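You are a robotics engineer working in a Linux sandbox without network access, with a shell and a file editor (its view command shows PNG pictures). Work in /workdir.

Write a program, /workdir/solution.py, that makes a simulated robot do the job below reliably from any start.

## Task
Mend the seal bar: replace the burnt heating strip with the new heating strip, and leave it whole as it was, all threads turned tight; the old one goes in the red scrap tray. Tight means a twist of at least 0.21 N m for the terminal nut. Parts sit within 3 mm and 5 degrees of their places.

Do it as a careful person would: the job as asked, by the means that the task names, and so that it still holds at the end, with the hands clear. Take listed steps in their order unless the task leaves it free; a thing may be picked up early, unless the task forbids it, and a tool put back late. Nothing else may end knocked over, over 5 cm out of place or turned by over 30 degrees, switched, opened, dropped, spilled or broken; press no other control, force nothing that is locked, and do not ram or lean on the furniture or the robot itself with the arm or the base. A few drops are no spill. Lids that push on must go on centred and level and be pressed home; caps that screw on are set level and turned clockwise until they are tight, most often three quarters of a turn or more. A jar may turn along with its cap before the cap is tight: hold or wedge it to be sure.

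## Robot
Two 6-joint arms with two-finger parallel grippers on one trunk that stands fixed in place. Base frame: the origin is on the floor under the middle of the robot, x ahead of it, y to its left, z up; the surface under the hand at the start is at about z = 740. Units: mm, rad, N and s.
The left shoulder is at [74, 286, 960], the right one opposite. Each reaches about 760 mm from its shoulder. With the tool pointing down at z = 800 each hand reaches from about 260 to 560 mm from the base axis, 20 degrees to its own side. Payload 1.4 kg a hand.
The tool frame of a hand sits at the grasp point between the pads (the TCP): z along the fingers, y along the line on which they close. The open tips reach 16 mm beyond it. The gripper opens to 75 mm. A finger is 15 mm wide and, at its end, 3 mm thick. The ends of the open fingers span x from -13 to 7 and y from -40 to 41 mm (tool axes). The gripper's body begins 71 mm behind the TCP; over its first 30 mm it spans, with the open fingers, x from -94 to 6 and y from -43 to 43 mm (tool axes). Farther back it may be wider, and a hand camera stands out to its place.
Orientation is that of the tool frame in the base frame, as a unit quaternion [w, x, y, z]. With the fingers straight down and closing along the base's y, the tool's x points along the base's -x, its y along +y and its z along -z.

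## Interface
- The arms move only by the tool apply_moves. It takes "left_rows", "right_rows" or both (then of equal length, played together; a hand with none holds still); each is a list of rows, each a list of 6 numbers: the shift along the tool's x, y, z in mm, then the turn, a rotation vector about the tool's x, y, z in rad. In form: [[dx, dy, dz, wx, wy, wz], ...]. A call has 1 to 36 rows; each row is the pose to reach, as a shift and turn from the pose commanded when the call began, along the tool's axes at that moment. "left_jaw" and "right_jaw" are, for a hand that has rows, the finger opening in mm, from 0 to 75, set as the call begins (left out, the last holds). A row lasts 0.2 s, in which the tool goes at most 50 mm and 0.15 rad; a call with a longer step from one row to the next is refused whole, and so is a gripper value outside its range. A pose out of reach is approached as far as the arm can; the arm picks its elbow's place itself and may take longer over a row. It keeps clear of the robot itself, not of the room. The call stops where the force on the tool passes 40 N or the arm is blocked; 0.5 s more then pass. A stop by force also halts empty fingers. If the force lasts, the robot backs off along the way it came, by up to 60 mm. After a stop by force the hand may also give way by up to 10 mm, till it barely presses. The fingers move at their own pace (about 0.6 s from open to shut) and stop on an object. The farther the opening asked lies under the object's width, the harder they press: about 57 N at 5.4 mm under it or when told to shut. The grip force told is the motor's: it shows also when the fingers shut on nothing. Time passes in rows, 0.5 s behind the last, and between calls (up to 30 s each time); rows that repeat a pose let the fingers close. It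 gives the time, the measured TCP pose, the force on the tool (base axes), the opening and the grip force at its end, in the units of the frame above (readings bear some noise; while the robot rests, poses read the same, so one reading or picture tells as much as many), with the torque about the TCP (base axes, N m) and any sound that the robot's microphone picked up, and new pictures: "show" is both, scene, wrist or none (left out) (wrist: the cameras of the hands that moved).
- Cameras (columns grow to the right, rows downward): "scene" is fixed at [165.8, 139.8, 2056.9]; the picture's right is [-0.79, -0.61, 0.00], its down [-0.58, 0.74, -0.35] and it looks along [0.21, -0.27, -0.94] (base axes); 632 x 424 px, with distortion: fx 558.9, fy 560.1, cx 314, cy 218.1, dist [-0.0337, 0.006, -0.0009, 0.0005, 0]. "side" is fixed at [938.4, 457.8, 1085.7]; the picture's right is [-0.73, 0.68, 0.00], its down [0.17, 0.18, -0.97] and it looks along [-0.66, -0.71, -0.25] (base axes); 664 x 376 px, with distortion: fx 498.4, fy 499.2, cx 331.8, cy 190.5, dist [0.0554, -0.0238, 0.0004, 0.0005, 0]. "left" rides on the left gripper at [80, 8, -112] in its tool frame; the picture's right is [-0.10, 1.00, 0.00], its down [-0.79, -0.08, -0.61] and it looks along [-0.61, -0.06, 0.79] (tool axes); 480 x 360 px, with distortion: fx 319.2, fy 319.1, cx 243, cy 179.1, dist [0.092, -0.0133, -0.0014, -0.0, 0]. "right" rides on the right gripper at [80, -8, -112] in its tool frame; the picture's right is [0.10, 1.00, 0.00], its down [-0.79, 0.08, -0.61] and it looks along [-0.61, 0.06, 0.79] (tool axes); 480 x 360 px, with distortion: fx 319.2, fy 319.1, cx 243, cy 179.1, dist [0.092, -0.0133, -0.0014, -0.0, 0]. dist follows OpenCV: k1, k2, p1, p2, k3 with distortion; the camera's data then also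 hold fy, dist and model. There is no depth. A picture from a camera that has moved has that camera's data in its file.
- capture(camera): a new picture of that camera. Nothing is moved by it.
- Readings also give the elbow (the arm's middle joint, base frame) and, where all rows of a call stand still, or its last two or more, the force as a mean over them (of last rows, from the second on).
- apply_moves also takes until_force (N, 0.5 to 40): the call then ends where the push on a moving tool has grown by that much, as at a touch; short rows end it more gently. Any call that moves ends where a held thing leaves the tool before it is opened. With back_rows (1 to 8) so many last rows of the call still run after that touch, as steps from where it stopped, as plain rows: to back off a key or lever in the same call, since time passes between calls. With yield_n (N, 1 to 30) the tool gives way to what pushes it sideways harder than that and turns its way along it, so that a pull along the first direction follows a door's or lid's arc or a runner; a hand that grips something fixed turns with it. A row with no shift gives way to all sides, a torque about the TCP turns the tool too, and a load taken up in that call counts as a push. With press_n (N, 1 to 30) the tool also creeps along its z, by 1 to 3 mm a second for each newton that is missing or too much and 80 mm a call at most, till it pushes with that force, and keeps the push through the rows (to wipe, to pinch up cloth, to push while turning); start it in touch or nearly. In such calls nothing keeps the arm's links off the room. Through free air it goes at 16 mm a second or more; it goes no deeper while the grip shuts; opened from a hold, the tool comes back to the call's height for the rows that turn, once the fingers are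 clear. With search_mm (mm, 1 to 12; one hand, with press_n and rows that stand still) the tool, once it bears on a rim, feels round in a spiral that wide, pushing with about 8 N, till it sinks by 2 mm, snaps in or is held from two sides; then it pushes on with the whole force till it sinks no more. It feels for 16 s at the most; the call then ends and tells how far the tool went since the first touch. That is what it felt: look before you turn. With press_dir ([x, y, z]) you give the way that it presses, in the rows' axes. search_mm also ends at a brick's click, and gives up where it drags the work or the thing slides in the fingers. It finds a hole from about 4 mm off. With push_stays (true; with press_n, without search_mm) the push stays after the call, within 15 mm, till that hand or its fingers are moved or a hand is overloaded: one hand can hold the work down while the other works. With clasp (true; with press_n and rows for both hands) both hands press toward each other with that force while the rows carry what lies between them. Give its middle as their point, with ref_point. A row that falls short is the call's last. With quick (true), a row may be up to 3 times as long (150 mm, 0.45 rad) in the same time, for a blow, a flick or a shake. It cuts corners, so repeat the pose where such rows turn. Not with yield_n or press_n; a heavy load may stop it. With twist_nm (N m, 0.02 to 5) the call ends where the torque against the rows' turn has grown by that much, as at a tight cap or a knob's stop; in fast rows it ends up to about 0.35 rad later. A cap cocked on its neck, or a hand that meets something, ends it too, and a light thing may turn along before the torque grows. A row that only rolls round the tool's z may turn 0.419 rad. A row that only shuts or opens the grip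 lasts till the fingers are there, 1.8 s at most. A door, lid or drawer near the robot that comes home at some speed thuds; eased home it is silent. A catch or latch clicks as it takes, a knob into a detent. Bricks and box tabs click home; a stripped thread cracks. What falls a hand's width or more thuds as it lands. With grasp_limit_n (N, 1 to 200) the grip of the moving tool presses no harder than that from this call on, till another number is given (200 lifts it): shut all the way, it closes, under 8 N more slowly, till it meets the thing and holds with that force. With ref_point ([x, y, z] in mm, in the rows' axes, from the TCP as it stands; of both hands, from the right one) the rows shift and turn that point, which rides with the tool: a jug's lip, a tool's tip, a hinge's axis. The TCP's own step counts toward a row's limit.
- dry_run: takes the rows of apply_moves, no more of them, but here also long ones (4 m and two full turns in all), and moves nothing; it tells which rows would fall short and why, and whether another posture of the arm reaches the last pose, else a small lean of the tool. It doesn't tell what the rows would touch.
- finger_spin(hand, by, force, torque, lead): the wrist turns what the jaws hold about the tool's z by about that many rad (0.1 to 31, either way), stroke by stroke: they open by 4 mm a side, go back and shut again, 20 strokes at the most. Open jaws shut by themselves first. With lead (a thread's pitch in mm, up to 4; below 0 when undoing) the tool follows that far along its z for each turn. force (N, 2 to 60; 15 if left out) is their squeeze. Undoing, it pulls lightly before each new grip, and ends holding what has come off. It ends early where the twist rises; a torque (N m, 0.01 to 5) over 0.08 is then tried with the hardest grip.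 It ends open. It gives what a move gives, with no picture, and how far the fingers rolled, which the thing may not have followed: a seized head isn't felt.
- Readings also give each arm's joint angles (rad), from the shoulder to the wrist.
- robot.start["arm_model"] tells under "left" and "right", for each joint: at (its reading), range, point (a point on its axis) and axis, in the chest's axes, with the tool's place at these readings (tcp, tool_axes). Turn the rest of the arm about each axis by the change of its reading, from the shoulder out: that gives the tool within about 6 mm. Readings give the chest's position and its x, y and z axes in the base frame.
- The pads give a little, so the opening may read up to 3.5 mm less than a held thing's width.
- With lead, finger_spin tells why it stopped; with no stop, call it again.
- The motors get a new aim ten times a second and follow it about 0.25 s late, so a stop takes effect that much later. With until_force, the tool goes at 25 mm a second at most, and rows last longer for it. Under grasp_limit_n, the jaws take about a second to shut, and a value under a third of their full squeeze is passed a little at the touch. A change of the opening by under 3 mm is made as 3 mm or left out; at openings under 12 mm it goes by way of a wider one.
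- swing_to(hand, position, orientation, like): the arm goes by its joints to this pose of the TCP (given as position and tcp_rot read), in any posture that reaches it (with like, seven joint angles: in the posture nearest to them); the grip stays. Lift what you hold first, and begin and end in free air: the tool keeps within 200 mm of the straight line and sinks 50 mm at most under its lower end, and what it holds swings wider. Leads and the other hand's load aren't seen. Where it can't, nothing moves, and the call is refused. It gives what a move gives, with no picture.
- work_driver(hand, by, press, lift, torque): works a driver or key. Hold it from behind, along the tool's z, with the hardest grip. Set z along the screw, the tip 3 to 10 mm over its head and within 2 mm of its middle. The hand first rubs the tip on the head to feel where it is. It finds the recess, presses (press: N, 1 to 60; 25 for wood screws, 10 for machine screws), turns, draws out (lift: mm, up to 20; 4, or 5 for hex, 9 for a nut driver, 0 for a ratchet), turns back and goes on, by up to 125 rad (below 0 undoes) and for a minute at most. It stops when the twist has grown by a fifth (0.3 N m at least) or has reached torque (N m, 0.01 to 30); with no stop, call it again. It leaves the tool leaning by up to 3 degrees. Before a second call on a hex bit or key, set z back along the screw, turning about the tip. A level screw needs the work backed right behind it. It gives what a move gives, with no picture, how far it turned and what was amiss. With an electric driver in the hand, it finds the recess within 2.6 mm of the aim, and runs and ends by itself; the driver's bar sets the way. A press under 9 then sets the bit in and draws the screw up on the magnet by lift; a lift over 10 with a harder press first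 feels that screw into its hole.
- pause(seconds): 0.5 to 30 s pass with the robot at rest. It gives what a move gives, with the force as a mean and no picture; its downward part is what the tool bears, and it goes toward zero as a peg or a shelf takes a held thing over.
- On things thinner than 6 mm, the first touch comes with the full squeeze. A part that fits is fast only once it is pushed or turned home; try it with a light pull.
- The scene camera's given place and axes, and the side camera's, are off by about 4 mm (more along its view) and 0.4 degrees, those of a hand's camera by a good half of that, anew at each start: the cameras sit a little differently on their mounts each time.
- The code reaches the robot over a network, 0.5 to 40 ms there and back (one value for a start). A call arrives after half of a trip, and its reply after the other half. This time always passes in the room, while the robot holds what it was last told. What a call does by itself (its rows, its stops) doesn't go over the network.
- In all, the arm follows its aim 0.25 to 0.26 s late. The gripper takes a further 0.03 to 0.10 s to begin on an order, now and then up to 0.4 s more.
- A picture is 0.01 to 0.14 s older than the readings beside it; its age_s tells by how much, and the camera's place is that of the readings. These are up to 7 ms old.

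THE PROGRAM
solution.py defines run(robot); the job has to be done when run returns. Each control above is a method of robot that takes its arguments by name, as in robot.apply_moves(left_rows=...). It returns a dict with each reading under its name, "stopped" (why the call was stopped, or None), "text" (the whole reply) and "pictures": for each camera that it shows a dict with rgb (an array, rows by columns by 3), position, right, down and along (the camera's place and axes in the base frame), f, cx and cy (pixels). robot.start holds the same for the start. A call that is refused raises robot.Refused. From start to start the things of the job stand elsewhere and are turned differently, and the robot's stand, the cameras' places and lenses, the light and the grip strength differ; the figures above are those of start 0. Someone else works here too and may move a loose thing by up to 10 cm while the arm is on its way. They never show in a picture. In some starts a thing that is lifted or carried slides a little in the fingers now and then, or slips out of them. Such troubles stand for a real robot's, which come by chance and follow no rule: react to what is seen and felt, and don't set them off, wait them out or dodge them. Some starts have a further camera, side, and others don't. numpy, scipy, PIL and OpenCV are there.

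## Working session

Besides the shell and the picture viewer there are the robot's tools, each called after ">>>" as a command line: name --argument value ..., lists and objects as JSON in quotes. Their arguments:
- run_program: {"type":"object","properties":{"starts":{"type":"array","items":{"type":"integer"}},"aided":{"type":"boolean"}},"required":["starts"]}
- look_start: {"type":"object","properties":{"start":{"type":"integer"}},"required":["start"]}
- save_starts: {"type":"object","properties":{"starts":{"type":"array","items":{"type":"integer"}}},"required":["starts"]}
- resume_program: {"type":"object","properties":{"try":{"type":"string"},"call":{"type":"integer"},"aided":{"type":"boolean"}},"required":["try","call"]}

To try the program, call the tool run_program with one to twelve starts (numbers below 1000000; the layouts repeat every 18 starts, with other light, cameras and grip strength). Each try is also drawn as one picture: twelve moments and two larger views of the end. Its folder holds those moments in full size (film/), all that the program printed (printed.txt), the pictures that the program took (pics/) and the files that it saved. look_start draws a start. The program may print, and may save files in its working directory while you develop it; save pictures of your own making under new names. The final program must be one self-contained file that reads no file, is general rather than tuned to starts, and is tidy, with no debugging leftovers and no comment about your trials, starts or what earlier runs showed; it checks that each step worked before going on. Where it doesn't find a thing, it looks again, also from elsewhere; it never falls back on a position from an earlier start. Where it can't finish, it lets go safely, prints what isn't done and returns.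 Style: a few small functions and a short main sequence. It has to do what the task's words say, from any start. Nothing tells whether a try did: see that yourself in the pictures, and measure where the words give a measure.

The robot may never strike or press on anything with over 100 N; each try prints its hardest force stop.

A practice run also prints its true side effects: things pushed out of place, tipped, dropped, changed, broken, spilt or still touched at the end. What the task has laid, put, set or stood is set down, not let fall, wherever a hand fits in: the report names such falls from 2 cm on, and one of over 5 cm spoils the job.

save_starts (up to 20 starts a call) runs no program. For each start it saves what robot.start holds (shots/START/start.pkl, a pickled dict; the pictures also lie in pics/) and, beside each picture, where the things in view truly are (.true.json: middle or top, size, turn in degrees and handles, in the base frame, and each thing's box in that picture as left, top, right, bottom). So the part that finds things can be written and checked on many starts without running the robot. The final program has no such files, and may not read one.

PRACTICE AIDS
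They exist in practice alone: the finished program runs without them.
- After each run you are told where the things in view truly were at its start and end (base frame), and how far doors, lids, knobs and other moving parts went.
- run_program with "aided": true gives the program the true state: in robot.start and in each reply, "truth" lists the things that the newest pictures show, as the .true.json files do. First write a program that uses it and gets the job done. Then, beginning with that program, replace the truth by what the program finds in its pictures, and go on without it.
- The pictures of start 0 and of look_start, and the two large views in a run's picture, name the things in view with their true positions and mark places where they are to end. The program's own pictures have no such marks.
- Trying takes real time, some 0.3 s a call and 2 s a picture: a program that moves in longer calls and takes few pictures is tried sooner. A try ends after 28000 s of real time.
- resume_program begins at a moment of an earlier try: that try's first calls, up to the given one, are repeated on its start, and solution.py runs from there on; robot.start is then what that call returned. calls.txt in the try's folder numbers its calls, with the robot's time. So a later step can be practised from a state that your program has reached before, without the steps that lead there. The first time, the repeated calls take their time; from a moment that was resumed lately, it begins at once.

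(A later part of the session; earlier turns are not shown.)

```bash
cd /workdir; sed -n 1,420p dev/main.py
```

```text
"""Replaces the burnt heating strip of a seal bar.

Every part is known as a small solid model. The scene camera finds the parts roughly. The hand cameras then lay the
models' outlines on their pictures, which tells where a part is, how it sits in the fingers and how far the arm's own
readings are off. Poses are 4 x 4 matrices; lengths are in mm and angles in rad.
"""
from contextlib import suppress
from itertools import chain, product

import cv2
import numpy as np
from numpy.linalg import inv, norm
from scipy.linalg import block_diag
from scipy.ndimage import distance_transform_edt, label
from scipy.spatial import ConvexHull
from scipy.spatial.transform import Rotation

TABLE = 740.0       # height of the bench
BEAM = (185, 880)   # the beam that bears the arms, with some room round it, ends at this x and z
STUD = 158.0        # the two studs stand this far from the middle of the bar
STUD_TOP = 65.0     # heights over the bench: the top of a stud,
SHANK = 54.0        # the shoulder under its thread
CARRY = 90.0        # and the level at which things are carried
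CELL = 3.0          # grain of the map of the bench
MAP = np.mgrid[60:820:CELL, -640:500:CELL].transpose(1, 2, 0)
LEANS = np.radians([0, 12, 22, 30, 38, 45])    # of the hand at work,
TILTS = np.radians(np.linspace(-30, 48, 6))    # and when it turns a fallen part over
NUT_TURNS = 6.0     # turns between a tight nut and a free one, at 1 mm a turn
SEEN = 0.33         # share of its outline by which a part counts as seen,
CLEAR = 0.47        # and as seen clearly
TIGHT = 0.38        # twist (N m) to be read at a tight nut; it includes the friction of the wrist
ATTEMPTS = 6
TAPS = [0.85 * k ** 0.5 * np.array([np.cos(2.4 * k), np.sin(2.4 * k)]) for k in range(28)]    # where to feel for a stud


class Mishap(Exception):
    """A step did not work out."""


# ---------------------------------------------------------------- poses

def pose(p=(0, 0, 0), turn=(0, 0, 0)):
    T = np.eye(4)
    T[:3, :3] = turn if np.shape(turn) == (3, 3) else Rotation.from_rotvec(turn).as_matrix()
    T[:3, 3] = p
    return T


def flat(x=0.0, y=0.0, z=0.0, yaw=0.0):
    c, s = np.cos(yaw), np.sin(yaw)
    return np.array([[c, -s, 0, x], [s, c, 0, y], [0, 0, 1, z], [0, 0, 0, 1.0]])


def pinch(p, heading=0.0, lean=0.0):
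    """The tool pose with the fingertips at p, pointing down and leaning so that they point towards the heading."""
    return flat(*p, heading) @ pose(turn=(0, np.pi - lean, 0)) @ flat(1.2 - 6.1 * lean, 0, -14.7)


def gap(A, B):
    """The shift and turn that lead from pose B to pose A."""
    return np.r_[A[:3, 3] - B[:3, 3], Rotation.from_matrix(A[:3, :3] @ B[:3, :3].T).as_rotvec()]


def nudge(T, v):
    return pose(T[:3, 3] + v[:3], Rotation.from_rotvec(v[3:]).as_matrix() @ T[:3, :3])


def up(T, height):
    return flat(z=height) @ T


def carry(T, points):
    return np.asarray(points, float) @ T[:3, :3].T + T[:3, 3]


def unit(v):
    return v / (norm(v, axis=-1, keepdims=True) + 1e-12)


def levered(v):
    """Maps a small motion about one point to the same motion about the point v away."""
    return np.block([[np.eye(3), np.cross(np.eye(3), v).T], [np.zeros((3, 3)), np.eye(3)]])


def cell_of(p):
    return tuple(np.clip(np.rint((p[:2] - MAP[0, 0]) / CELL), 0, np.array(MAP.shape[:2]) - 1).astype(int))


def leeway(*sigma):
    """The covariance of a pose, from three deviations in mm and three in degrees."""
    return np.diag(np.square(np.multiply(sigma, [1, 1, 1, *[np.pi / 180] * 3]))) + 1e-12 * np.eye(6)


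def loose(mm, degrees):
    return leeway(mm, mm, 0.1, 0, 0, degrees)


# ---------------------------------------------------------------- models

GREEN, STEEL, BRASS, BLACK = (105, 135, 115), (150, 150, 150), (140, 105, 25), (35, 36, 38)
TAN, MICA, BURNT, BROWN, RED = (145, 105, 62), (170, 155, 120), (70, 50, 42), (62, 36, 28), (130, 35, 35)
PLATE = (151, 151, 151)
FLANKS = {BRASS: (90, 85, 25), PLATE: GREEN}    # upright faces of metal mirror the bench


def tone(colour):
    return np.log(np.add(colour, 20.0))


class Solid:
    """A convex body, with points along its edges (place, step to the next one, normals of both faces)."""

    def __init__(self, corners, colour, spacing=3.0):
        hull = ConvexHull(corners)
        self.corners, self.planes = hull.points[hull.vertices], np.unique(hull.equations.round(6), axis=0)
        self.tones = tone(np.where(np.abs(self.planes[:, 2:3]) > 0.5, colour, FLANKS.get(colour, colour)))
        rows = []
        for (i, k), j in np.ndenumerate(hull.neighbors):
            n1, n2 = hull.equations[[i, j], :3]
            if spacing and i < j and n1 @ n2 < 0.9999:
                a, b = hull.points[np.delete(hull.simplices[i], k)]
                count = int(norm(b - a) / spacing) + 1
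                rows += [[a + (b - a) * (s + 0.5) / count, (b - a) / count, n1, n2] for s in range(count)]
        self.edges = np.reshape(rows, (-1, 4, 3))


def box(x, y, z, colour, spacing=3.0):
    return Solid([(a, b, c) for a in x for b in y for c in z], colour, spacing)


def disc(x, radius, z, colour):
    turns = np.linspace(0, 2 * np.pi, 32 if radius > 6 else 16, endpoint=False)
    return Solid([(x + radius * np.cos(a), radius * np.sin(a), c) for a in turns for c in z], colour, 2.0)


def finger(side):
    """Only the tip has edges to be looked for; the rest just hides things."""
    cuts = [(14.7, -7, 0, 2.7), (-8, -26.4, 0.3, 6.7), (-45, -64, 0.3, 21), (-70, -94, -2, 30)]
    rings = [[(x, side * y, z) for x in (4.6, back) for y in (inner, outer)] for z, back, inner, outer in cuts]
    return [Solid(rings[k] + rings[k + 1], BLACK, 0 if k else 1.5) for k in range(3)]


ENDS = (1, -1)
FINGERS = {side: finger(side) for side in ENDS}
PALM = [box((-94, 6), (-70, 70), (-100, -60), BLACK, 0)]
JIG = [box((-189.7, 189.7), (-33.5, 33.5), (0, 4), PLATE, 5)] + [
    box(np.multiply(a, x), np.multiply(b, y), (4, 18.7), STEEL)
    for a in ENDS for b in ENDS for x, y in (((161.5, 179), (19.5, 25.1)), ((179, 184.2), (2.5, 25.1)))]
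BAR = [box((-175, 175), (-15.8, 15.8), (4, 26), STEEL, 4), box((-148, 148), (-3.5, 3.5), (26, 36), BROWN, 4)] + [
    disc(a * STUD, *rest) for a in ENDS
    for rest in ((10, (26, 36), BROWN), (2.95, (36, STUD_TOP), STEEL))]
EYELETS = [disc(a * STUD, 11, (0.5, 3.6), BRASS) for a in ENDS]
NEW_STRIP, OLD_STRIP = ([box((-148.5, 148.5), (-7, 7), (0, 4), colour, 4)] + EYELETS for colour in (MICA, BURNT))
COVER = [box((-144, 144), (-10.9, 10.9), (13, 16), TAN)] + [box((-144, 144), (a * 8, a * 10.9), (0, 13), TAN) for a in ENDS]
CLAMP = [box((-13, 13), (-13, 13), (0, 14), BLACK, 2), box((13, 26), (-13, 13), (3.5, 14), BLACK, 2),
         disc(0, 3.7, (-0.02, 14.02), (8, 8, 8))]
NUT = [disc(0, 14.04, (5, 16), BRASS), disc(0, 7, (0, 5), BRASS), disc(0, 3.4, (-0.02, 16.02), (55, 52, 20))]
REST = [box((-102, 102), (-13, 13), (0, 3), PLATE, 5)] + [box((a * 102, a * 118), (-50, 50), (0, 14), PLATE) for a in ENDS]
TRAY = [box((-186, 186), (-39, 39), (0, 4), RED, 0)] + [    # only the outside of its rim shows as an edge
    box(np.multiply(a, x), np.multiply(a, y), z, RED, spacing) for a in ENDS for x, y, z, spacing in (
        ((-186, 186), (35, 41.5), (0, 24), 0), ((-176, 176), (41, 41.8), (22, 24), 5),
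        ((183, 189), (-38, 38), (0, 24), 0), ((188.5, 189.3), (-28, 28), (22, 24), 3))]


class Part:
    """A thing and its place. `turns` are the yaws at which it looks the same, `falls` the other ways in which it can
    lie, `span` its length and width between the fingers, `grips` the points and headings at which the fingertips may
    hold it, `core` the point by which it is turned over, `seat` its place on the bar, `rims` the levels at which it may
    catch on the way there and `tail` the distance to the end of a long part."""

    def __init__(self, name, solids, place=None, turns=2, falls=(), span=(0, 0), grips=(), core=(0, 0, 0),
                 seat=np.eye(4), rims=(), tail=0.0):
        self.name, self.solids, self.place = name, solids, place
        self.span, self.grips, self.core, self.seat, self.tail = span, grips, core, seat, tail
        self.rims = np.subtract(rims, seat[2, 3])
        self.turns = [flat(yaw=2 * np.pi * k / turns) for k in range(turns)]
        self.rests = [pose(turn=np.radians((roll, pitch, 0))) for roll, pitch in ((0, 0), *falls)]
        self.lay = self.refuge = None     # where it last lay, and where it can be set down
        self.lost = self.astray = False   # whether it has to be found anew, and whether it may lie askew on something

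    def moved(self, motion):
        return Part(self.name, self.solids, motion @ self.place)

    def corners(self):
        return carry(self.place, np.concatenate([solid.corners for solid in self.solids]))

    def width(self, grip):
        return norm(self.span * grip[:2, 1])

    def resting(self, place, level):
        """The place, raised or lowered till the part touches the level."""
        return up(place, level - self.moved(place @ inv(self.place)).corners()[:, 2].min())

    def fallen(self):
        return self.astray or self.place[2, 2] < 0.999


# ---------------------------------------------------------------- seeing

class View:
    """A picture and the place of its camera."""

    def __init__(self, pic, place=None):
        self.pic, self.rgb, self.f, self.slopes = pic, pic["rgb"].astype(np.float32), pic["f"], {}
        axes = Rotation.from_matrix(np.column_stack([pic["right"], pic["down"], pic["along"]])).as_matrix()
        self.place = pose(pic["position"], axes) if place is None else place

    def pixels(self, xy):
        k1, k2, p1, p2, k3 = self.pic.get("dist", np.zeros(5))
        x, y = xy[..., 0], xy[..., 1]
        r2 = np.minimum(x * x + y * y, 1.5)
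        k = 1 + r2 * (k1 + r2 * (k2 + r2 * k3))
        u = x * k + 2 * p1 * x * y + p2 * (r2 + 2 * x * x)
        v = y * k + 2 * p2 * x * y + p1 * (r2 + 2 * y * y)
        return np.stack([self.f * u + self.pic["cx"], self.pic.get("fy", self.f) * v + self.pic["cy"]], -1)

    def shows(self, xy):
        px = self.pixels(xy)
        return ((px > 3) & (px < np.array(self.rgb.shape[1::-1]) - 4)).all(-1)

    def sample(self, image, xy):
        return cv2.remap(image, self.pixels(xy).astype(np.float32), None, cv2.INTER_LINEAR)

    def slope(self, blur):
        """The colour gradients along columns and rows, relative to the brightness round about."""
        if blur not in self.slopes:
            smooth = cv2.GaussianBlur(self.rgb, (0, 0), blur)
            level = cv2.GaussianBlur(self.rgb, (0, 0), 3 + 1.5 * blur) + 0.18 * self.rgb.mean()
            gain = 2.5 * np.hypot(blur, 1.0) / 8
            self.slopes[blur] = [cv2.Sobel(smooth, cv2.CV_32F, *d) * gain / level for d in ((1, 0), (0, 1))]
        return self.slopes[blur]

    def from_above(self, z):
        """The picture laid out on the map at the level z, in tones relative to the bench's green; nan where unseen."""
        c = carry(inv(self.place), np.insert(MAP, 2, z, axis=2))
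        xy = c[..., :2] / np.maximum(c[..., 2:], 1)
        rgb, shown = self.sample(cv2.GaussianBlur(self.rgb, (0, 0), 0.7), xy), self.shows(xy)
        greenness = 3 * rgb[..., 1] - 2 * rgb[..., 0] - rgb[..., 2]
        bench = np.median(rgb[shown & (greenness >= np.percentile(greenness[shown], 80))], axis=0)
        return np.where(shown[..., None], tone(rgb * np.divide(GREEN, bench)) - tone(GREEN), np.nan)


def cast(camera, parts, xy):
    """The depth, tone and normal of what the rays through xy meet first."""
    rays = np.c_[xy, np.ones(len(xy))]
    depth, tones, normal = np.full(len(xy), 1e5), np.tile(tone(GREEN), (len(xy), 1)), np.zeros((len(xy), 3))
    for part in parts:
        T = inv(camera) @ part.place
        for solid in part.solids:
            c, hit = carry(T, solid.corners), np.arange(len(xy))
            if c[:, 2].min() > 1:
                span = c[:, :2] / c[:, 2:]
                hit = np.flatnonzero(((xy >= span.min(0)) & (xy <= span.max(0))).all(1))
            n = solid.planes[:, :3] @ T[:3, :3].T
            rate = rays[hit] @ n.T + 1e-12
            t = (n @ T[:3, 3] - solid.planes[:, 3]) / rate
            entries = np.where(rate < 0, t, -np.inf)
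            enter = entries.max(1)
            good = (enter < np.where(rate > 0, t, np.inf).min(1)) & (enter > 0) & (enter < depth[hit])
            hit, face = hit[good], entries.argmax(1)[good]
            depth[hit], tones[hit], normal[hit] = enter[good], solid.tones[face], n[face]
    return depth, tones, normal


class Outline:
    """The points on the edges of the movers that a view should show, with the change of colour expected at each."""

    def __init__(self, view, movers, others):
        rows = []
        for part in movers:
            T = inv(view.place) @ part.place
            rows.append(np.concatenate([solid.edges for solid in part.solids]) @ T[:3, :3].T)
            rows[-1][:, 0] += T[:3, 3]
        P, along, n1, n2 = np.concatenate(rows).transpose(1, 0, 2)
        front1, front2 = (P * n1).sum(1) < 0, (P * n2).sum(1) < 0
        keep = np.where((n1 * n2).sum(1) < 0.85, front1 | front2, front1 != front2) & (P[:, 2] > 30)
        keep[keep] = view.shows(P[keep, :2] / P[keep, 2:])
        P, along = P[keep], along[keep]
        xy = P[:, :2] / P[:, 2:]
        step = (along[:, :2] - xy * along[:, 2:]) / P[:, 2:] * view.f
        across = unit(step[:, ::-1] * [1, -1])
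        rays = np.concatenate([xy + across * s / view.f for s in (0, -1.5, 1.5)])
        depth, tones, normal = (np.split(a, 3) for a in cast(view.place, movers + others, rays))
        change = tones[2] - tones[1]
        keep = (depth[0] > P[:, 2] - 0.3) & (change.any(1) | (norm(np.cross(normal[1], normal[2]), axis=1) > 0.7))
        brighter = change.mean(1, keepdims=True)
        unsure = np.abs(brighter) < 0.45    # gloss and shade may make either side the brighter one
        seek, either = unit(change - np.where(unsure, 1, 0.8) * brighter), 0.6 * unsure[:, 0]
        contrast = 0.6 * (seek * change).sum(1) + 0.2 * either
        weight = np.minimum(norm(step, axis=1) / 5, 1) * np.minimum(contrast / 0.25, 1)
        self.view, self.P, self.xy, self.across, self.weight = view, P[keep], xy[keep], across[keep], weight[keep]
        self.seek, self.either = np.float32(seek / contrast[:, None])[keep], np.float32(either / contrast)[keep]

    def match(self, xy, blur, pick=slice(None)):
        """How much of the expected change the picture has at xy (guesses by points by 2)."""
        across = np.float32(self.across[pick])
        slope = sum(self.view.sample(image, xy) * across[:, [k]] for k, image in enumerate(self.view.slope(blur)))
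        return np.einsum("hnc,nc->hn", slope, self.seek[pick]) + np.abs(slope @ np.full(3, 1 / 3, "f")) * self.either[pick]

    def motion(self, frame):
        """How the points move in the picture with shifts along and turns about the axes of the frame."""
        F = inv(self.view.place) @ frame
        axes, lever = F[:3, :3].T, self.P - F[:3, 3]
        d = np.stack([np.broadcast_to(a, lever.shape) for a in axes] + [np.cross(a, lever) for a in axes])
        return (d[..., :2] - self.xy * d[..., 2:]) / self.P[:, 2:]

    def measure(self, reach):
        """For each point, the pixels to the nearest fitting edge of the picture and how clear that edge is."""
        s = np.arange(-reach, reach + 0.1, 0.5)
        r = self.match(self.xy + s[:, None, None] * self.across / self.view.f, 0.7)
        peak = (r[1:-1] >= r[:-2]) & (r[1:-1] > r[2:])
        worth = np.where(peak, np.tanh(r[1:-1]), 0) * np.exp(-1.1 * (s[1:-1, None] / reach) ** 2)
        k, i = worth.argmax(0) + 1, np.arange(len(self.xy))
        a, b, c = r[k - 1, i], r[k, i], r[k + 1, i]
        offset = s[k] + 0.25 * np.clip((a - c) / np.minimum(a - 2 * b + c, -1e-6), -1, 1)
        return offset, np.where(worth.max(0) > 0, np.clip(1.5 * np.tanh(b) - 0.3, 0, 1), 0)

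    def guess(self, frame, root, tries):
        """The best of many random motions, refined on ever sharper pictures."""
        rng = np.random.default_rng(0)
        pick = rng.permutation(len(self.P))[:250]
        J, weight = np.tensordot(root.T, self.motion(frame)[:, pick], 1), self.weight[pick]
        pull = (J * self.across[pick]).sum(2) * self.view.f
        guesses = np.r_[np.zeros((1, 6)), rng.normal(size=(tries, 6)) * 1.2]
        for blur, scatter in ((3, 5), (3, 3), (3, 2), (1.5, 1.5), (1.5, 1), (1.5, 0.7), (0.7, 0.5), (0.7, 0.5)):
            r = np.tanh(np.maximum(self.match(self.xy[pick] + np.tensordot(guesses, J, 1), blur, pick), -0.2))
            score = r @ weight / weight.sum() - (0.003 + 0.6 / self.weight.sum()) * (guesses ** 2).sum(1)
            best = guesses[np.argsort(-score)[:30]]
            spread = np.linalg.cholesky(inv(pull @ pull.T / len(pick) * 4 / scatter ** 2 + np.eye(6) * 5 / scatter))
            guesses = np.r_[best, np.repeat(best, 15, 0) + rng.normal(size=(450, 6)) @ spread.T]
        return root @ best[0]


def fit(view, movers, others, frame, doubt, tries=600):
    """Lays the outline of the movers on the picture, within the doubt about their pose along the axes of the frame.
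    Gives the motion that does it, the share of the outline that was found and what that tells about the pose."""
    x, prior = np.zeros(6), inv(doubt)
    for reach in [0, 0] * (tries > 0) + [4, 3, 2.5, 2.5]:
        motion, here = frame @ pose(x[:3], x[3:]) @ inv(frame), frame @ pose(x[:3])
        outline = Outline(view, [part.moved(motion) for part in movers], others)
        if outline.weight.sum() < 6:
            return np.eye(4), 0.0, np.zeros((6, 6))
        if not reach:
            x += outline.guess(here, np.linalg.cholesky(doubt) * (0.4 if x.any() else 1), tries)
            continue
        offset, clear = outline.measure(reach)
        J, step = (outline.motion(here) * outline.across).sum(2).T * view.f, np.zeros(6)
        for _ in range(6):
            w = outline.weight * clear / (1 + ((offset - J @ step) / (reach / 4)) ** 2)
            info = J.T @ (J * w[:, None])
            step = np.linalg.solve(info + prior, J.T @ (w * offset) - prior @ x)
        x += step
    share = outline.weight @ (clear * (np.abs(offset - J @ step) < 1.2)) / (outline.weight.sum() + 2)
    return frame @ pose(x[:3], x[3:]) @ inv(frame), share, info


def likely_places(view, movers, allowed):
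    """Some places for the first mover, in the allowed cells of the map, at which a drawing of all the movers is most
    like the picture; each comes with its likeness."""
    origin = movers[0].place[:3, 3]
    corners = np.concatenate([part.corners() for part in movers])
    size = int(norm(corners - origin, axis=1).max() / CELL) + 6
    grid = (np.indices((2 * size + 1,) * 2) - size) * CELL
    depth, tones, _ = cast(pose(origin + [0, 0, 5000], (np.pi, 0, 0)), movers, grid.reshape(2, -1).T * [1, -1] / 5000)
    empty, by_hue = (depth > 1e4).reshape(grid.shape[1:]), np.eye(3) - 0.2
    drawing = np.dstack([(tones - tone(GREEN)).reshape(*empty.shape, 3) @ by_hue, distance_transform_edt(empty) < 3])
    drawing = cv2.GaussianBlur(np.float32(drawing), (0, 0), 0.7)
    seen = np.nan_to_num(view.from_above(origin[2] + 5000 - np.median(depth[depth < 1e4]))) @ by_hue
    seen = np.float32(np.dstack([seen, (seen ** 2).sum(2)]))
    best, yaws = np.zeros((2, *MAP.shape[:2]))
    for yaw in np.arange(-np.pi / len(movers[0].turns), np.pi / len(movers[0].turns), 2.0 / size):
        turned = cv2.warpAffine(drawing, cv2.getRotationMatrix2D((size, size), np.degrees(yaw), 1), empty.shape)
        sums = [cv2.filter2D(seen[..., k], -1, turned[..., k]) for k in range(4)]
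        likeness = allowed * 2 * sum(sums[:3]) / (sums[3] + (turned[..., :3] ** 2).sum())
        yaws[likeness > best], best = yaw, np.maximum(best, likeness)
    for _ in range(4):
        cell = np.unravel_index(best.argmax(), best.shape)
        if best[cell] > 0.35:
            yield best[cell], flat(*MAP[cell], 0, yaws[cell]) @ flat(*-origin[:2]) @ movers[0].place
        best[norm(MAP - MAP[cell], axis=2) < 20] = 0


def search(view, movers, others, allowed):
    """Motions that bring the movers to where the picture seems to show them, each with how surely it does."""
    for likeness, place in likely_places(view, movers, allowed):
        if movers[0].lost:    # it may lie on top of something
            ray = carry(inv(view.place), place[:3, 3])
            place[:3, 3] = carry(view.place, ray * min(1, cast(view.place, others, ray[None, :2] / ray[2])[0][0] / ray[2]))
        rough = place @ inv(movers[0].place)
        fine, share, _ = fit(view, [part.moved(rough) for part in movers], others, pose(place[:3, 3]), loose(6, 1.5))
        yield (likeness + share) / 2, fine @ rough


# ---------------------------------------------------------------- the arms

class Errors:
    """Learns from sightings how far a hand truly is from where it is read: a Gaussian process over offsets of the
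    joints, which change with the posture and partly with each move, and over an offset of the whole stand."""
    FIXED = np.r_[np.radians([1, 1, 1, 2, 2.5, 3]), 8, 8, 4, np.radians([0.1, 0.1, 1])] ** 2
    BY_POSTURE = np.r_[np.radians([0.15, 0.3, 0.3, 0.4, 0.4, 0.4]), np.zeros(6)] ** 2
    PASSING = np.r_[np.radians([0.1, 0.08, 0.08, 0.15, 0.25, 0.25]), np.zeros(6)] ** 2

    def __init__(self):
        self.states, self.errors, self.noises = [np.zeros((0, 6)), np.zeros(0), np.zeros((0, 6, 12))], [], []
        self.inverse, self.weights = np.zeros((0, 0)), np.zeros(0)

    def kinship(self, a, b):
        apart = ((a[0][:, None] - b[0]) ** 2).sum(2)[..., None]
        fresh = 0.7 ** np.abs(a[1][:, None] - b[1])[..., None]
        shared = self.FIXED + self.BY_POSTURE * np.exp(-apart) + self.PASSING * np.exp(-10 * apart) * fresh
        blocks = (a[2][:, None] * shared[:, :, None]) @ b[2].transpose(0, 2, 1)
        return blocks.transpose(0, 2, 1, 3).reshape(6 * len(a[0]), 6 * len(b[0]))

    def mean(self, state):
        return self.kinship(state, self.states) @ self.weights

    def doubt(self, state):
        k = self.kinship(state, self.states)
        return self.kinship(state, state) - k @ self.inverse @ k.T
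```

```bash
cd /workdir; sed -n 420,820p dev/main.py
```

```text
    def learn(self, state, error, noise):
        self.states = [np.concatenate(pair)[-120:] for pair in zip(self.states, state)]
        self.errors, self.noises = [*self.errors, error][-120:], [*self.noises, noise][-120:]
        self.inverse = inv(self.kinship(self.states, self.states) + block_diag(*self.noises))
        self.weights = self.inverse @ np.concatenate(self.errors)


class Arm:
    """One arm. Its goals are true poses of the tool; it allows for the errors of its readings and for friction."""
    JOINTS = [0, 1, 3, 4, 5, 6]
    PLAY = 0.003    # backlash of the first joint

    def __init__(self, robot, side, waiting):
        start, model = robot.start, robot.start["arm_model"][side]
        chest = pose(start["chest position"], Rotation.from_matrix(np.transpose(start["chest axes"])).as_matrix())
        self.robot, self.side, self.waiting = robot, side, waiting
        self.zero, self.limits, axes, points = (np.array(model[k])[self.JOINTS] for k in ("at", "range", "axis", "point"))
        self.axes, self.points = unit(axes @ chest[:3, :3].T), carry(chest, points)
        self.tool = chest @ pose(model["tcp"], Rotation.from_matrix(np.transpose(model["tool_axes"])).as_matrix())
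        self.errors, self.moves, self.bias, self.link = Errors(), 0, np.zeros(6), self.zero[0]
        self.load = self.width = self.hold = self.gripped = self.aside = self.view = None
        self.aim = self.read(start)
        self.mount = inv(self.where()) @ View(start["pictures"][side]).place

    def chain(self, q):
        """The tool's pose as read at the joint angles q, and its Jacobian."""
        T, axes, points = np.eye(4), [], []
        for axis, point, R in zip(self.axes, self.points, Rotation.from_rotvec(self.axes * (q - self.zero)[:, None]).as_matrix()):
            axes.append(T[:3, :3] @ axis)
            points.append(carry(T, point))
            T = T @ pose(point - R @ point, R)
        T = T @ self.tool
        return T, np.c_[np.cross(axes, T[:3, 3] - np.array(points)), axes].T

    def solve(self, goal, q, rounds=30):
        """Joint angles near q at which the tool is read at the goal, and by how much they miss it."""
        scale = np.array([1, 1, 1, 200, 200, 200.0])
        for _ in range(rounds):
            T, J = self.chain(q)
            miss, J = gap(goal, T) * scale, J * scale[:, None]
            if norm(miss) < 0.02:
                break
            step = np.linalg.solve(J.T @ J + 9 * np.eye(6), J.T @ miss)
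            q = np.clip(q + step * min(1, 0.5 / np.abs(step).max()), *self.limits.T)
            q[2] = max(q[2], 0.3)
        return q, norm(miss)

    def bearing(self, p):
        return np.arctan2(p[1] - self.points[0, 1], p[0] - self.points[0, 0])

    def strain(self, T, heights):
        """How badly a pose of the tool suits the arm: stretched, twisted, near the robot or near other things."""
        corners = carry(T, [(97, 0, -111), (6, 50, -70), (6, -50, -70), (-94, 35, -56), (-94, -35, -56)])
        bearing = self.bearing(T[:3, 3])
        backwards = (flat(yaw=-bearing) @ T)[1, 1] < -0.3
        far = norm(carry(T, (0, 0, -200))[:2] - self.points[0, :2]) > 540
        if backwards or far or T[0, 3] < BEAM[0] + 15 or (corners[:, ::2] < BEAM).all(1).any():
            return np.inf
        q, miss = self.solve(T, np.array([bearing * self.axes[0, 2], 0.6, 1.4, 1.0, np.pi / 2, 0]), 12)
        if miss > 0.5 or (np.abs(q[:, None] - self.limits) < 0.17).any():
            return np.inf
        cramped = any(p[2] < heights[cell_of(p)] + 5 for p in corners)
        return 6 * max(0, 1.2 - q[2]) ** 2 + 0.15 * q[5] ** 2 + (max(0, 260 - T[0, 3]) / 70) ** 2 + 3 * cramped

    def effort(self, T, heights):
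        """The strain of working at a pose and of hovering over it."""
        strain = self.strain(T, heights)
        return strain if strain == np.inf else strain + 0.3 * min(15, self.strain(up(T, TABLE + CARRY + 25 - T[2, 3]), heights))

    def read(self, reply):
        """Takes in the readings of a reply and gives the angles of the motors."""
        def get(name):
            return np.array(reply[f"{self.side}_{name}"], float)
        T = pose(get("position"), Rotation.from_quat(np.roll(get("tcp_rot"), -1)).as_matrix())
        motors = self.solve(T, get("joint angles")[self.JOINTS])[0]
        self.link = np.clip(self.link, motors[0] - self.PLAY, motors[0] + self.PLAY)
        self.q, self.opening, self.twist = np.r_[self.link, motors[1:]], float(get("opening")), get("moment")[2]
        self.place_load()
        return motors

    def state(self, q):
        T, J = self.chain(q)
        return q[None], np.array([self.moves]), np.c_[J, levered(T[:3, 3] - [400, 0, TABLE])][None]

    def where(self):
        return nudge(self.chain(self.q)[0], self.errors.mean(self.state(self.q)))

    def place_load(self):
        if self.load:
            self.load.place = self.where() @ self.hold

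    def holds(self):
        return self.load is not None and abs(self.opening - self.width) < 4

    def unload(self, place):
        """Notes that the load now rests at the place, and gives it."""
        part, self.load = self.load, None
        part.place, part.astray = place, False
        return part

    def holding(self, place, z=0.0, spot=(0, 0), rise=0.0, sway=0.0):
        """The pose of the tool that has the load z over a place and at a spot along that place's axes. The far end of a
        long load is higher by `rise` and to the side by `sway`."""
        tail = self.load.tail
        turn = np.array([0, -rise, sway]) / (2 * tail or np.inf)
        return up(place, z) @ pose((spot[0] - tail, spot[1], 0), turn) @ flat(tail) @ inv(self.hold)

    def hand(self):
        T = self.where()
        return [Part("finger", FINGERS[s], T @ flat(y=s * self.opening / 2)) for s in ENDS] + [Part("palm", PALM, T)]

    def track(self, goals, pace):
        """The joint angles along a way through the goals that curves round the shoulder."""
        T, q, path, shoulder = self.where(), self.q, [], self.points[0]
        for goal in goals:
            a, b, v = self.bearing(T[:3, 3]), self.bearing(goal[:3, 3]), gap(goal, T)
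            start, end = inv(flat(*shoulder, a)) @ T, inv(flat(*shoulder, b)) @ goal
            count = int(max(norm(v[:3]) / pace, norm(v[3:]) / 0.14)) + 1
            for k in np.arange(1, count + 1) / count:
                point = flat(*shoulder, a + (b - a) * k) @ nudge(start, gap(end, start) * k)
                for _ in range(2):
                    q, miss = self.solve(nudge(point, -self.errors.mean(self.state(q))), q)
                if miss > 25:
                    raise Mishap(f"the {self.side} arm cannot reach its goal")
                path.append(q)
            T = goal
        return path

    def led(self, path):
        """Adds to each joint the lead that its friction asks for."""
        reach = norm(self.where()[:2, 3] - self.points[0, :2])
        slack = np.array([6.5, 3 + 0.025 * reach, 7, 5, 5.7, 5.3]) * 1e-3
        lead, aims = np.clip(self.aim - self.bias - self.q, -slack, slack), []
        for before, q in zip([self.q] + path, path):
            lead = np.clip(lead + (q - before) / 0.0015 * slack, -slack, slack)
            aims.append(q + lead + self.bias)
        return aims

    def split(self, a, b):
        v = gap(self.chain(a)[0], self.chain(b)[0])
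        if norm(v[:3]) < 48 and norm(v[3:]) < 0.148:
            return [b]
        return self.split(a, (a + b) / 2) + self.split((a + b) / 2, b)

    def send(self, aims, **options):
        """Plays the aims of the joints as rows. Gives why they were stopped, if they were."""
        steps = [q for a, b in zip([self.aim] + aims, aims) for q in self.split(a, b)]
        for first in range(0, len(steps), 36):
            back, batch = inv(self.chain(self.aim)[0]), steps[first:first + 36]
            rows = [gap(back @ self.chain(q)[0], np.eye(4)).round(7).tolist() for q in batch]
            reply = self.robot.apply_moves(**{f"{self.side}_rows": rows}, **options)
            for q in [] if reply["stopped"] else batch:
                self.link = np.clip(self.link, q[0] - 2 * self.PLAY, q[0] + 2 * self.PLAY)
            self.moves += 1
            motors = self.read(reply)
            self.aim = motors if reply["stopped"] else batch[-1]
            if reply["stopped"]:
                return reply["stopped"]
        return None

    def move(self, *goals, pace=35.0, jaw=None, twist=None):
        """Sets the fingers, if asked to, and then passes through the goals. Only a given twist may cut that short."""
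        path, options = self.track(goals, pace), {}
        if jaw is not None:
            options[f"{self.side}_jaw"] = float(jaw)
        if twist:
            options["twist_nm"] = twist
        stopped = self.send([self.aim] * (jaw is not None) + self.led(path), **options)
        if stopped and not twist:
            raise Mishap(stopped)
        return path

    def goto(self, *goals, **options):
        """A move through free air, from which the arm also learns how it sags."""
        before = self.q
        target = self.move(*goals, **options)[-1]
        self.bias += 0.2 * np.clip(target - self.q, -0.006, 0.006) * (np.abs(self.q - before) > 0.004)

    def rise(self, pace=20.0):
        """Straight up, till the fingertips or what they hold can pass over everything on the bench."""
        lowest = self.load.corners()[:, 2].min() if self.load else self.where()[2, 3] - 15
        if lowest < TABLE + CARRY - 5:
            self.move(up(self.where(), TABLE + CARRY - lowest), pace=pace)

    def folded(self, bearing):
        return flat(*self.points[0, :2], 0, bearing) @ pinch((190, 0, TABLE + 250))

    def tuck(self, aside=0.0):
        """Folds the arm up near its shoulder, out of the way of the other arm and of the scene camera."""
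        self.rise()
        bearing = self.waiting - aside * np.sign(self.points[0, 1])
        self.goto(self.folded(self.bearing(self.where()[:3, 3])), self.folded(bearing), pace=45)
        self.aside = aside

    def picture(self):
        """Takes a picture by the hand's camera. The fingertips in the first one tell how the camera sits."""
        self.view = View(self.robot.capture(camera=self.side)["pictures"][self.side], self.where() @ self.mount)
        if not self.errors.errors:
            T, hand = self.where(), self.hand()
            frame = pose(self.view.place[:3, 3], T[:3, :3])
            motion, share, _ = fit(self.view, hand[:2], hand[2:], frame, leeway(2.5, 2.5, 2.5, 0, 0, 0))
            if share > 0.35:
                self.mount = inv(motion @ T) @ self.view.place
                self.view.place = T @ self.mount

    def sight(self, movers, others, doubt, tries=600, least=SEEN):
        """Fits standing parts to the last picture and shares the misfit out between the arm's error and the parts'
        place. Gives the motion that corrects that place, or None if the picture does not show them."""
        T, place, state = self.where(), movers[0].place, self.state(self.q)
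        lever = levered(T[:3, 3] - place[:3, 3])
        theirs = lever @ doubt @ lever.T
        mine = 2 * self.errors.doubt(state) + leeway(0.4, 0.4, 0.4, 0.15, 0.15, 0.15)
        motion, share, info = fit(self.view, movers, others + self.hand(), pose(T[:3, 3]), mine + theirs, tries)
        if share < least:
            return None
        noise = inv(info + inv(leeway(50, 50, 50, 10, 10, 10))) + leeway(0.15, 0.15, 0.15, 0.05, 0.05, 0.05)
        self.errors.learn(state, gap(inv(motion) @ T, self.chain(self.q)[0]), noise + theirs)
        self.place_load()
        self.view.place = self.where() @ self.mount
        free = np.diag(doubt) > np.diag(leeway(0.2, 0.2, 0.2, 0.01, 0.01, 0.01))
        return nudge(place, gap(self.where() @ inv(T) @ motion @ place, place) * free) @ inv(place)

    def sight_load(self, others):
        """Finds how the load sits in the fingers; it may have slid. The pitch of a long load does not show."""
        T, others = self.where(), others + self.hand()
        if not self.holds():
            raise Mishap(f"the {self.load.name} has left the fingers")
        self.load.place = T @ self.gripped
        doubts = leeway(1, 0.4, 0.5, 0.4, 0.4, 0.4), leeway(3, 0.4, 5, 0.5, 0.5 if self.load.tail else 5, 0.5)
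        firm, slid = (fit(self.view, [self.load], others, T @ flat(z=12), doubt, 1000) for doubt in doubts)
        motion, share, _ = slid if slid[1] > firm[1] + 0.15 else firm
        if share > SEEN:
            self.hold = inv(T) @ motion @ self.load.place
            self.gripped = self.hold if motion is slid[0] else self.gripped
        self.place_load()


# ---------------------------------------------------------------- the bench

class Bench:
    """What is on the bench, and what the arms can do with it."""

    def __init__(self, robot):
        self.robot, self.arms = robot, [Arm(robot, "left", 0.0), Arm(robot, "right", -1.45)]
        self.jig, self.bar = Part("jig", JIG), Part("seal bar", BAR)
        self.tray, self.rest = Part("scrap tray", TRAY), Part("strip rest", REST)
        self.new = Part("new strip", NEW_STRIP, span=(338, 14), grips=[((-134, 0, -4), 0)],
                        seat=flat(z=36), rims=(STUD_TOP, SHANK), tail=STUD)
        self.old = Part("burnt strip", OLD_STRIP, span=(338, 14), grips=[((x, 0, -3), 0) for x in (-40, 40, 100)],
                        seat=flat(z=36), tail=STUD)
        self.cover = Part("cover", COVER, falls=[(90, 0), (-90, 0), (180, 0)], span=(288, 22), grips=[((-120, 0, 4), 0)],
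                          core=(0, 0, 8), seat=flat(z=27), rims=[40], tail=144)
        self.clamps = [Part("end clamp", CLAMP, turns=1, falls=[(90, 0), (-90, 0), (180, 0), (0, -90)], span=(39, 26),
                            grips=[((2, 0, 4), 0), ((2, 0, 4), np.pi)], core=(6.5, 0, 7),
                            seat=flat(end * STUD, 0, 40, np.pi * (end > 0)), rims=(STUD_TOP, SHANK)) for end in ENDS]
        self.nuts = [Part("terminal nut", NUT, turns=12, falls=[(0, 35), (0, 90), (0, 180)], span=(28, 28),
                          grips=[((0, 0, 6.5), 0)], core=(0, 0, 10.5),
                          seat=flat(end * STUD, 0, SHANK), rims=[STUD_TOP]) for end in ENDS]
        self.mounted = [self.bar, self.old, self.cover, *self.clamps, *self.nuts]
        self.parts, self.strange = [], np.zeros(MAP.shape[:2])

    def but(self, *parts):
        return [part for part in self.parts if part not in parts]

    def heights(self, *ignored):
        """For each cell of the map, the top of the highest thing within 30 mm; unknown things count as tall."""
        top = TABLE + 100.0 * self.strange
        for part in self.but(*ignored):
            for solid in part.solids:
                corners, inside = carry(part.place, solid.corners), np.zeros(top.shape, np.uint8)
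                cv2.fillConvexPoly(inside, cv2.convexHull(np.int32([cell_of(c)[::-1] for c in corners])), 1)
                top = np.maximum(top, inside * corners[:, 2].max())
        return cv2.dilate(top, cv2.getStructuringElement(cv2.MORPH_ELLIPSE, (2 * int(30 / CELL) + 1,) * 2))

    def tops(self, points, ignored):
        """The height of whatever stands at each of the points."""
        depth = cast(pose((0, 0, TABLE + 5e4), (np.pi, 0, 0)), self.but(ignored), points[:, :2] * (1, -1) / 5e4)[0]
        return TABLE + np.maximum(0, 5e4 - depth)

    def spots(self, part):
        """The places at which a part can lie on a free patch of the bench."""
        room = distance_transform_edt(np.pad(self.heights(part)[1:-1, 1:-1] == TABLE, 1)) * CELL > (3 if part.tail else 14)
        spots = [flat(*p, TABLE, k * np.pi / 8) for p in MAP[::10, ::10][room[::10, ::10]] for k in range(16)]
        line = np.outer(np.linspace(-part.tail, part.tail, 7 if part.tail else 1), (1, 0, 0))
        return [spot for spot in spots if all(room[cell_of(p)] for p in carry(spot, line))]

    # ------------------------------------------------------------ looking

    def overviews(self):
        """Pictures of the whole bench by the scene camera: with the idle arms tucked away, and with them elsewhere."""
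        for aside in (0.0, 0.7, 0.0):
            for arm in self.arms:
                if not arm.load and arm.aside != aside:
                    arm.tuck(aside)
            yield View(self.robot.capture(camera="scene")["pictures"]["scene"])

    def find(self, movers, near=None, view=None, least=0.55):
        """Finds parts anywhere on the bench, or within reach of a place, and gives the picture that showed them.
        A lost part has to bear a closer look."""
        first, places, others = movers[0], [part.place for part in movers], self.but(*movers)
        allowed = MAP[..., 0] > 0 if near is None else norm(MAP - near[:2, 3], axis=2) < 150
        for view in chain([view] if view else [], self.overviews()):
            for worth, motion in sorted(search(view, movers, others, allowed), key=lambda found: -found[0]):
                twins = [p for p in others if p.name == first.name and norm((motion @ places[0] - p.place)[:2, 3]) < 20]
                if worth > least and not twins:
                    with suppress(Mishap):
                        for part in movers:
                            part.place = motion @ part.place
                        if first.lost:
                            self.examine(first)
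                        self.parts = others + movers
                        return view
                    first.place, first.lost = places[0], True
        raise Mishap(f"the {first.name} is not to be seen")

    def survey(self):
        for part in self.mounted:
            part.place = up(part.seat, TABLE)
        self.jig.place, self.tray.place, self.rest.place, self.new.place = (flat(z=TABLE + z) for z in (0, 0, 0, 14))
        view = self.find([self.jig, *self.mounted])
        view = self.find([self.tray], view=view)
        view = self.find([self.new], view=view)
        view = self.find([self.rest], self.new.place, view)
        tones = cv2.medianBlur(np.float32(np.nan_to_num(view.from_above(TABLE), nan=-9)), 3)
        green = (np.abs(tones - tones.mean(2, keepdims=True)).max(2) < 0.07) & (np.abs(tones.mean(2) + 0.1) < 0.5)
        self.strange = cv2.morphologyEx(np.uint8(~green & (self.heights() == TABLE)), cv2.MORPH_OPEN, np.ones((3, 3)))

    def look(self, arm, *targets):
        """Takes a picture by the hand, and by it corrects the arm, the bar, the targets and the load. Tells whether the
        bar was seen clearly."""
        arm.picture()
        mounted, tries = [part for part in self.mounted if part.tail or part not in targets], 600 if arm.errors.errors else 4000
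        clear = arm.sight([self.jig, *mounted], self.but(self.jig, *mounted), loose(0, 0), tries, CLEAR) is not None
        if not arm.errors.errors:
            raise Mishap(f"the {arm.side} hand does not see the jig")
        if clear:
            centred = self.jig.place @ inv(self.bar.place)    # the bar has a little play in its jig
            motion = arm.sight([part.moved(centred) for part in mounted], self.but(*mounted), loose(0.8, 0.3), 0, CLEAR)
            for part in self.mounted if motion is not None else []:
                part.place = motion @ centred @ part.place
        for part in targets:
            swivels = (0, -0.35, 0.35, -0.7, 0.7) if part in self.clamps and part in self.mounted else ()
            self.pin(arm, part, self.doubt(part), [self.bar.place @ part.seat @ flat(yaw=yaw) for yaw in swivels])
        if arm.load:
            arm.sight_load(self.but(arm.load))
        return clear

    def doubt(self, part, mm=4):
        if part in self.mounted and part in self.nuts:
            return leeway(0.5, 0.5, 2, 0, 0, 0)
        if part.astray:
            axes = block_diag(np.eye(3), part.place[:3, :3])
            return axes @ leeway(mm, mm, mm / 2, 8, *((3, 1.5) if part.tail else (8, 8))) @ axes.T
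        return loose(1.5 if part in self.mounted else mm, 10 if part in self.clamps + self.nuts else 0.7)

    def pin(self, arm, part, doubt, guesses=(), least=SEEN):
        """Corrects the place of a part by the hand's last picture, starting from the best of the guesses, if any."""
        others = self.but(part) + arm.hand()
        part.place = max(guesses, default=part.place,
                         key=lambda T: fit(arm.view, [Part(part.name, part.solids, T)], others, pose(T[:3, 3]), doubt)[1])
        motion = arm.sight([part], self.but(part), doubt, 600, least)
        part.lost = motion is None
        if part.lost:
            raise Mishap(f"the {part.name} is not seen at its place")
        part.place = motion @ part.place

    def peer(self, part, points):
        """Looks from some way off at one of some points of a part, at a small part from its side. Gives the arm."""
        def cost(arm, T):
            endwise = 0 if part.tail else 1 - abs(T[:3, 1] @ part.place[:3, 0])
            return arm.strain(T, heights) + endwise + 0.6 * (arm.aside is not None)

        heights = self.heights()
        views = [(arm, pinch(p, arm.bearing(p) + h, lean) @ flat(30, 0, -100))
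                 for arm, p, h, lean in product(self.arms, carry(part.place, points), np.linspace(-1.2, 1.2, 5), LEANS[:4])]
        arm, T = min(views, key=lambda view: cost(*view))
        self.use(arm, T[:3, 3])
        arm.goto(T, jaw=45)
        self.look(arm)
        return arm

    def examine(self, part):
        """Finds how a part lies that may have fallen over or onto something."""
        for _ in range(2):
            arm = self.peer(part, [np.add(part.core, (0.85 * end * part.tail, 0, 0)) for end in ENDS])
            below = self.tops(carry(part.place, np.concatenate([solid.edges[:, 0] for solid in part.solids])), part)
            levels = np.unique(np.percentile(below, (10, 60, 97), method="nearest").round())
            middle = flat(*carry(part.place, part.core)[:2], 0, np.arctan2(*part.place[1::-1, 0]))
            ways = [middle @ flat(yaw=k * np.pi / 12) @ rest @ pose(-np.array(part.core))
                    for rest in part.rests for k in range(1 if part.tail else 24)]
            part.astray = levels.max() > TABLE
            self.pin(arm, part, self.doubt(part, 7), [part.resting(way, z) for way in ways for z in levels], CLEAR)

    def use(self, arm, p):
        """Clears the way for an arm to work at p. The first time, it learns its errors by looking at the jig."""
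        self.withdraw(arm)
        arm.rise()
        if arm.aside is not None:
            arm.goto(arm.folded(np.clip(arm.bearing(p) * arm.axes[0, 2], 0, 1) * arm.axes[0, 2]), pace=45, jaw=45)
        arm.aside = None
```

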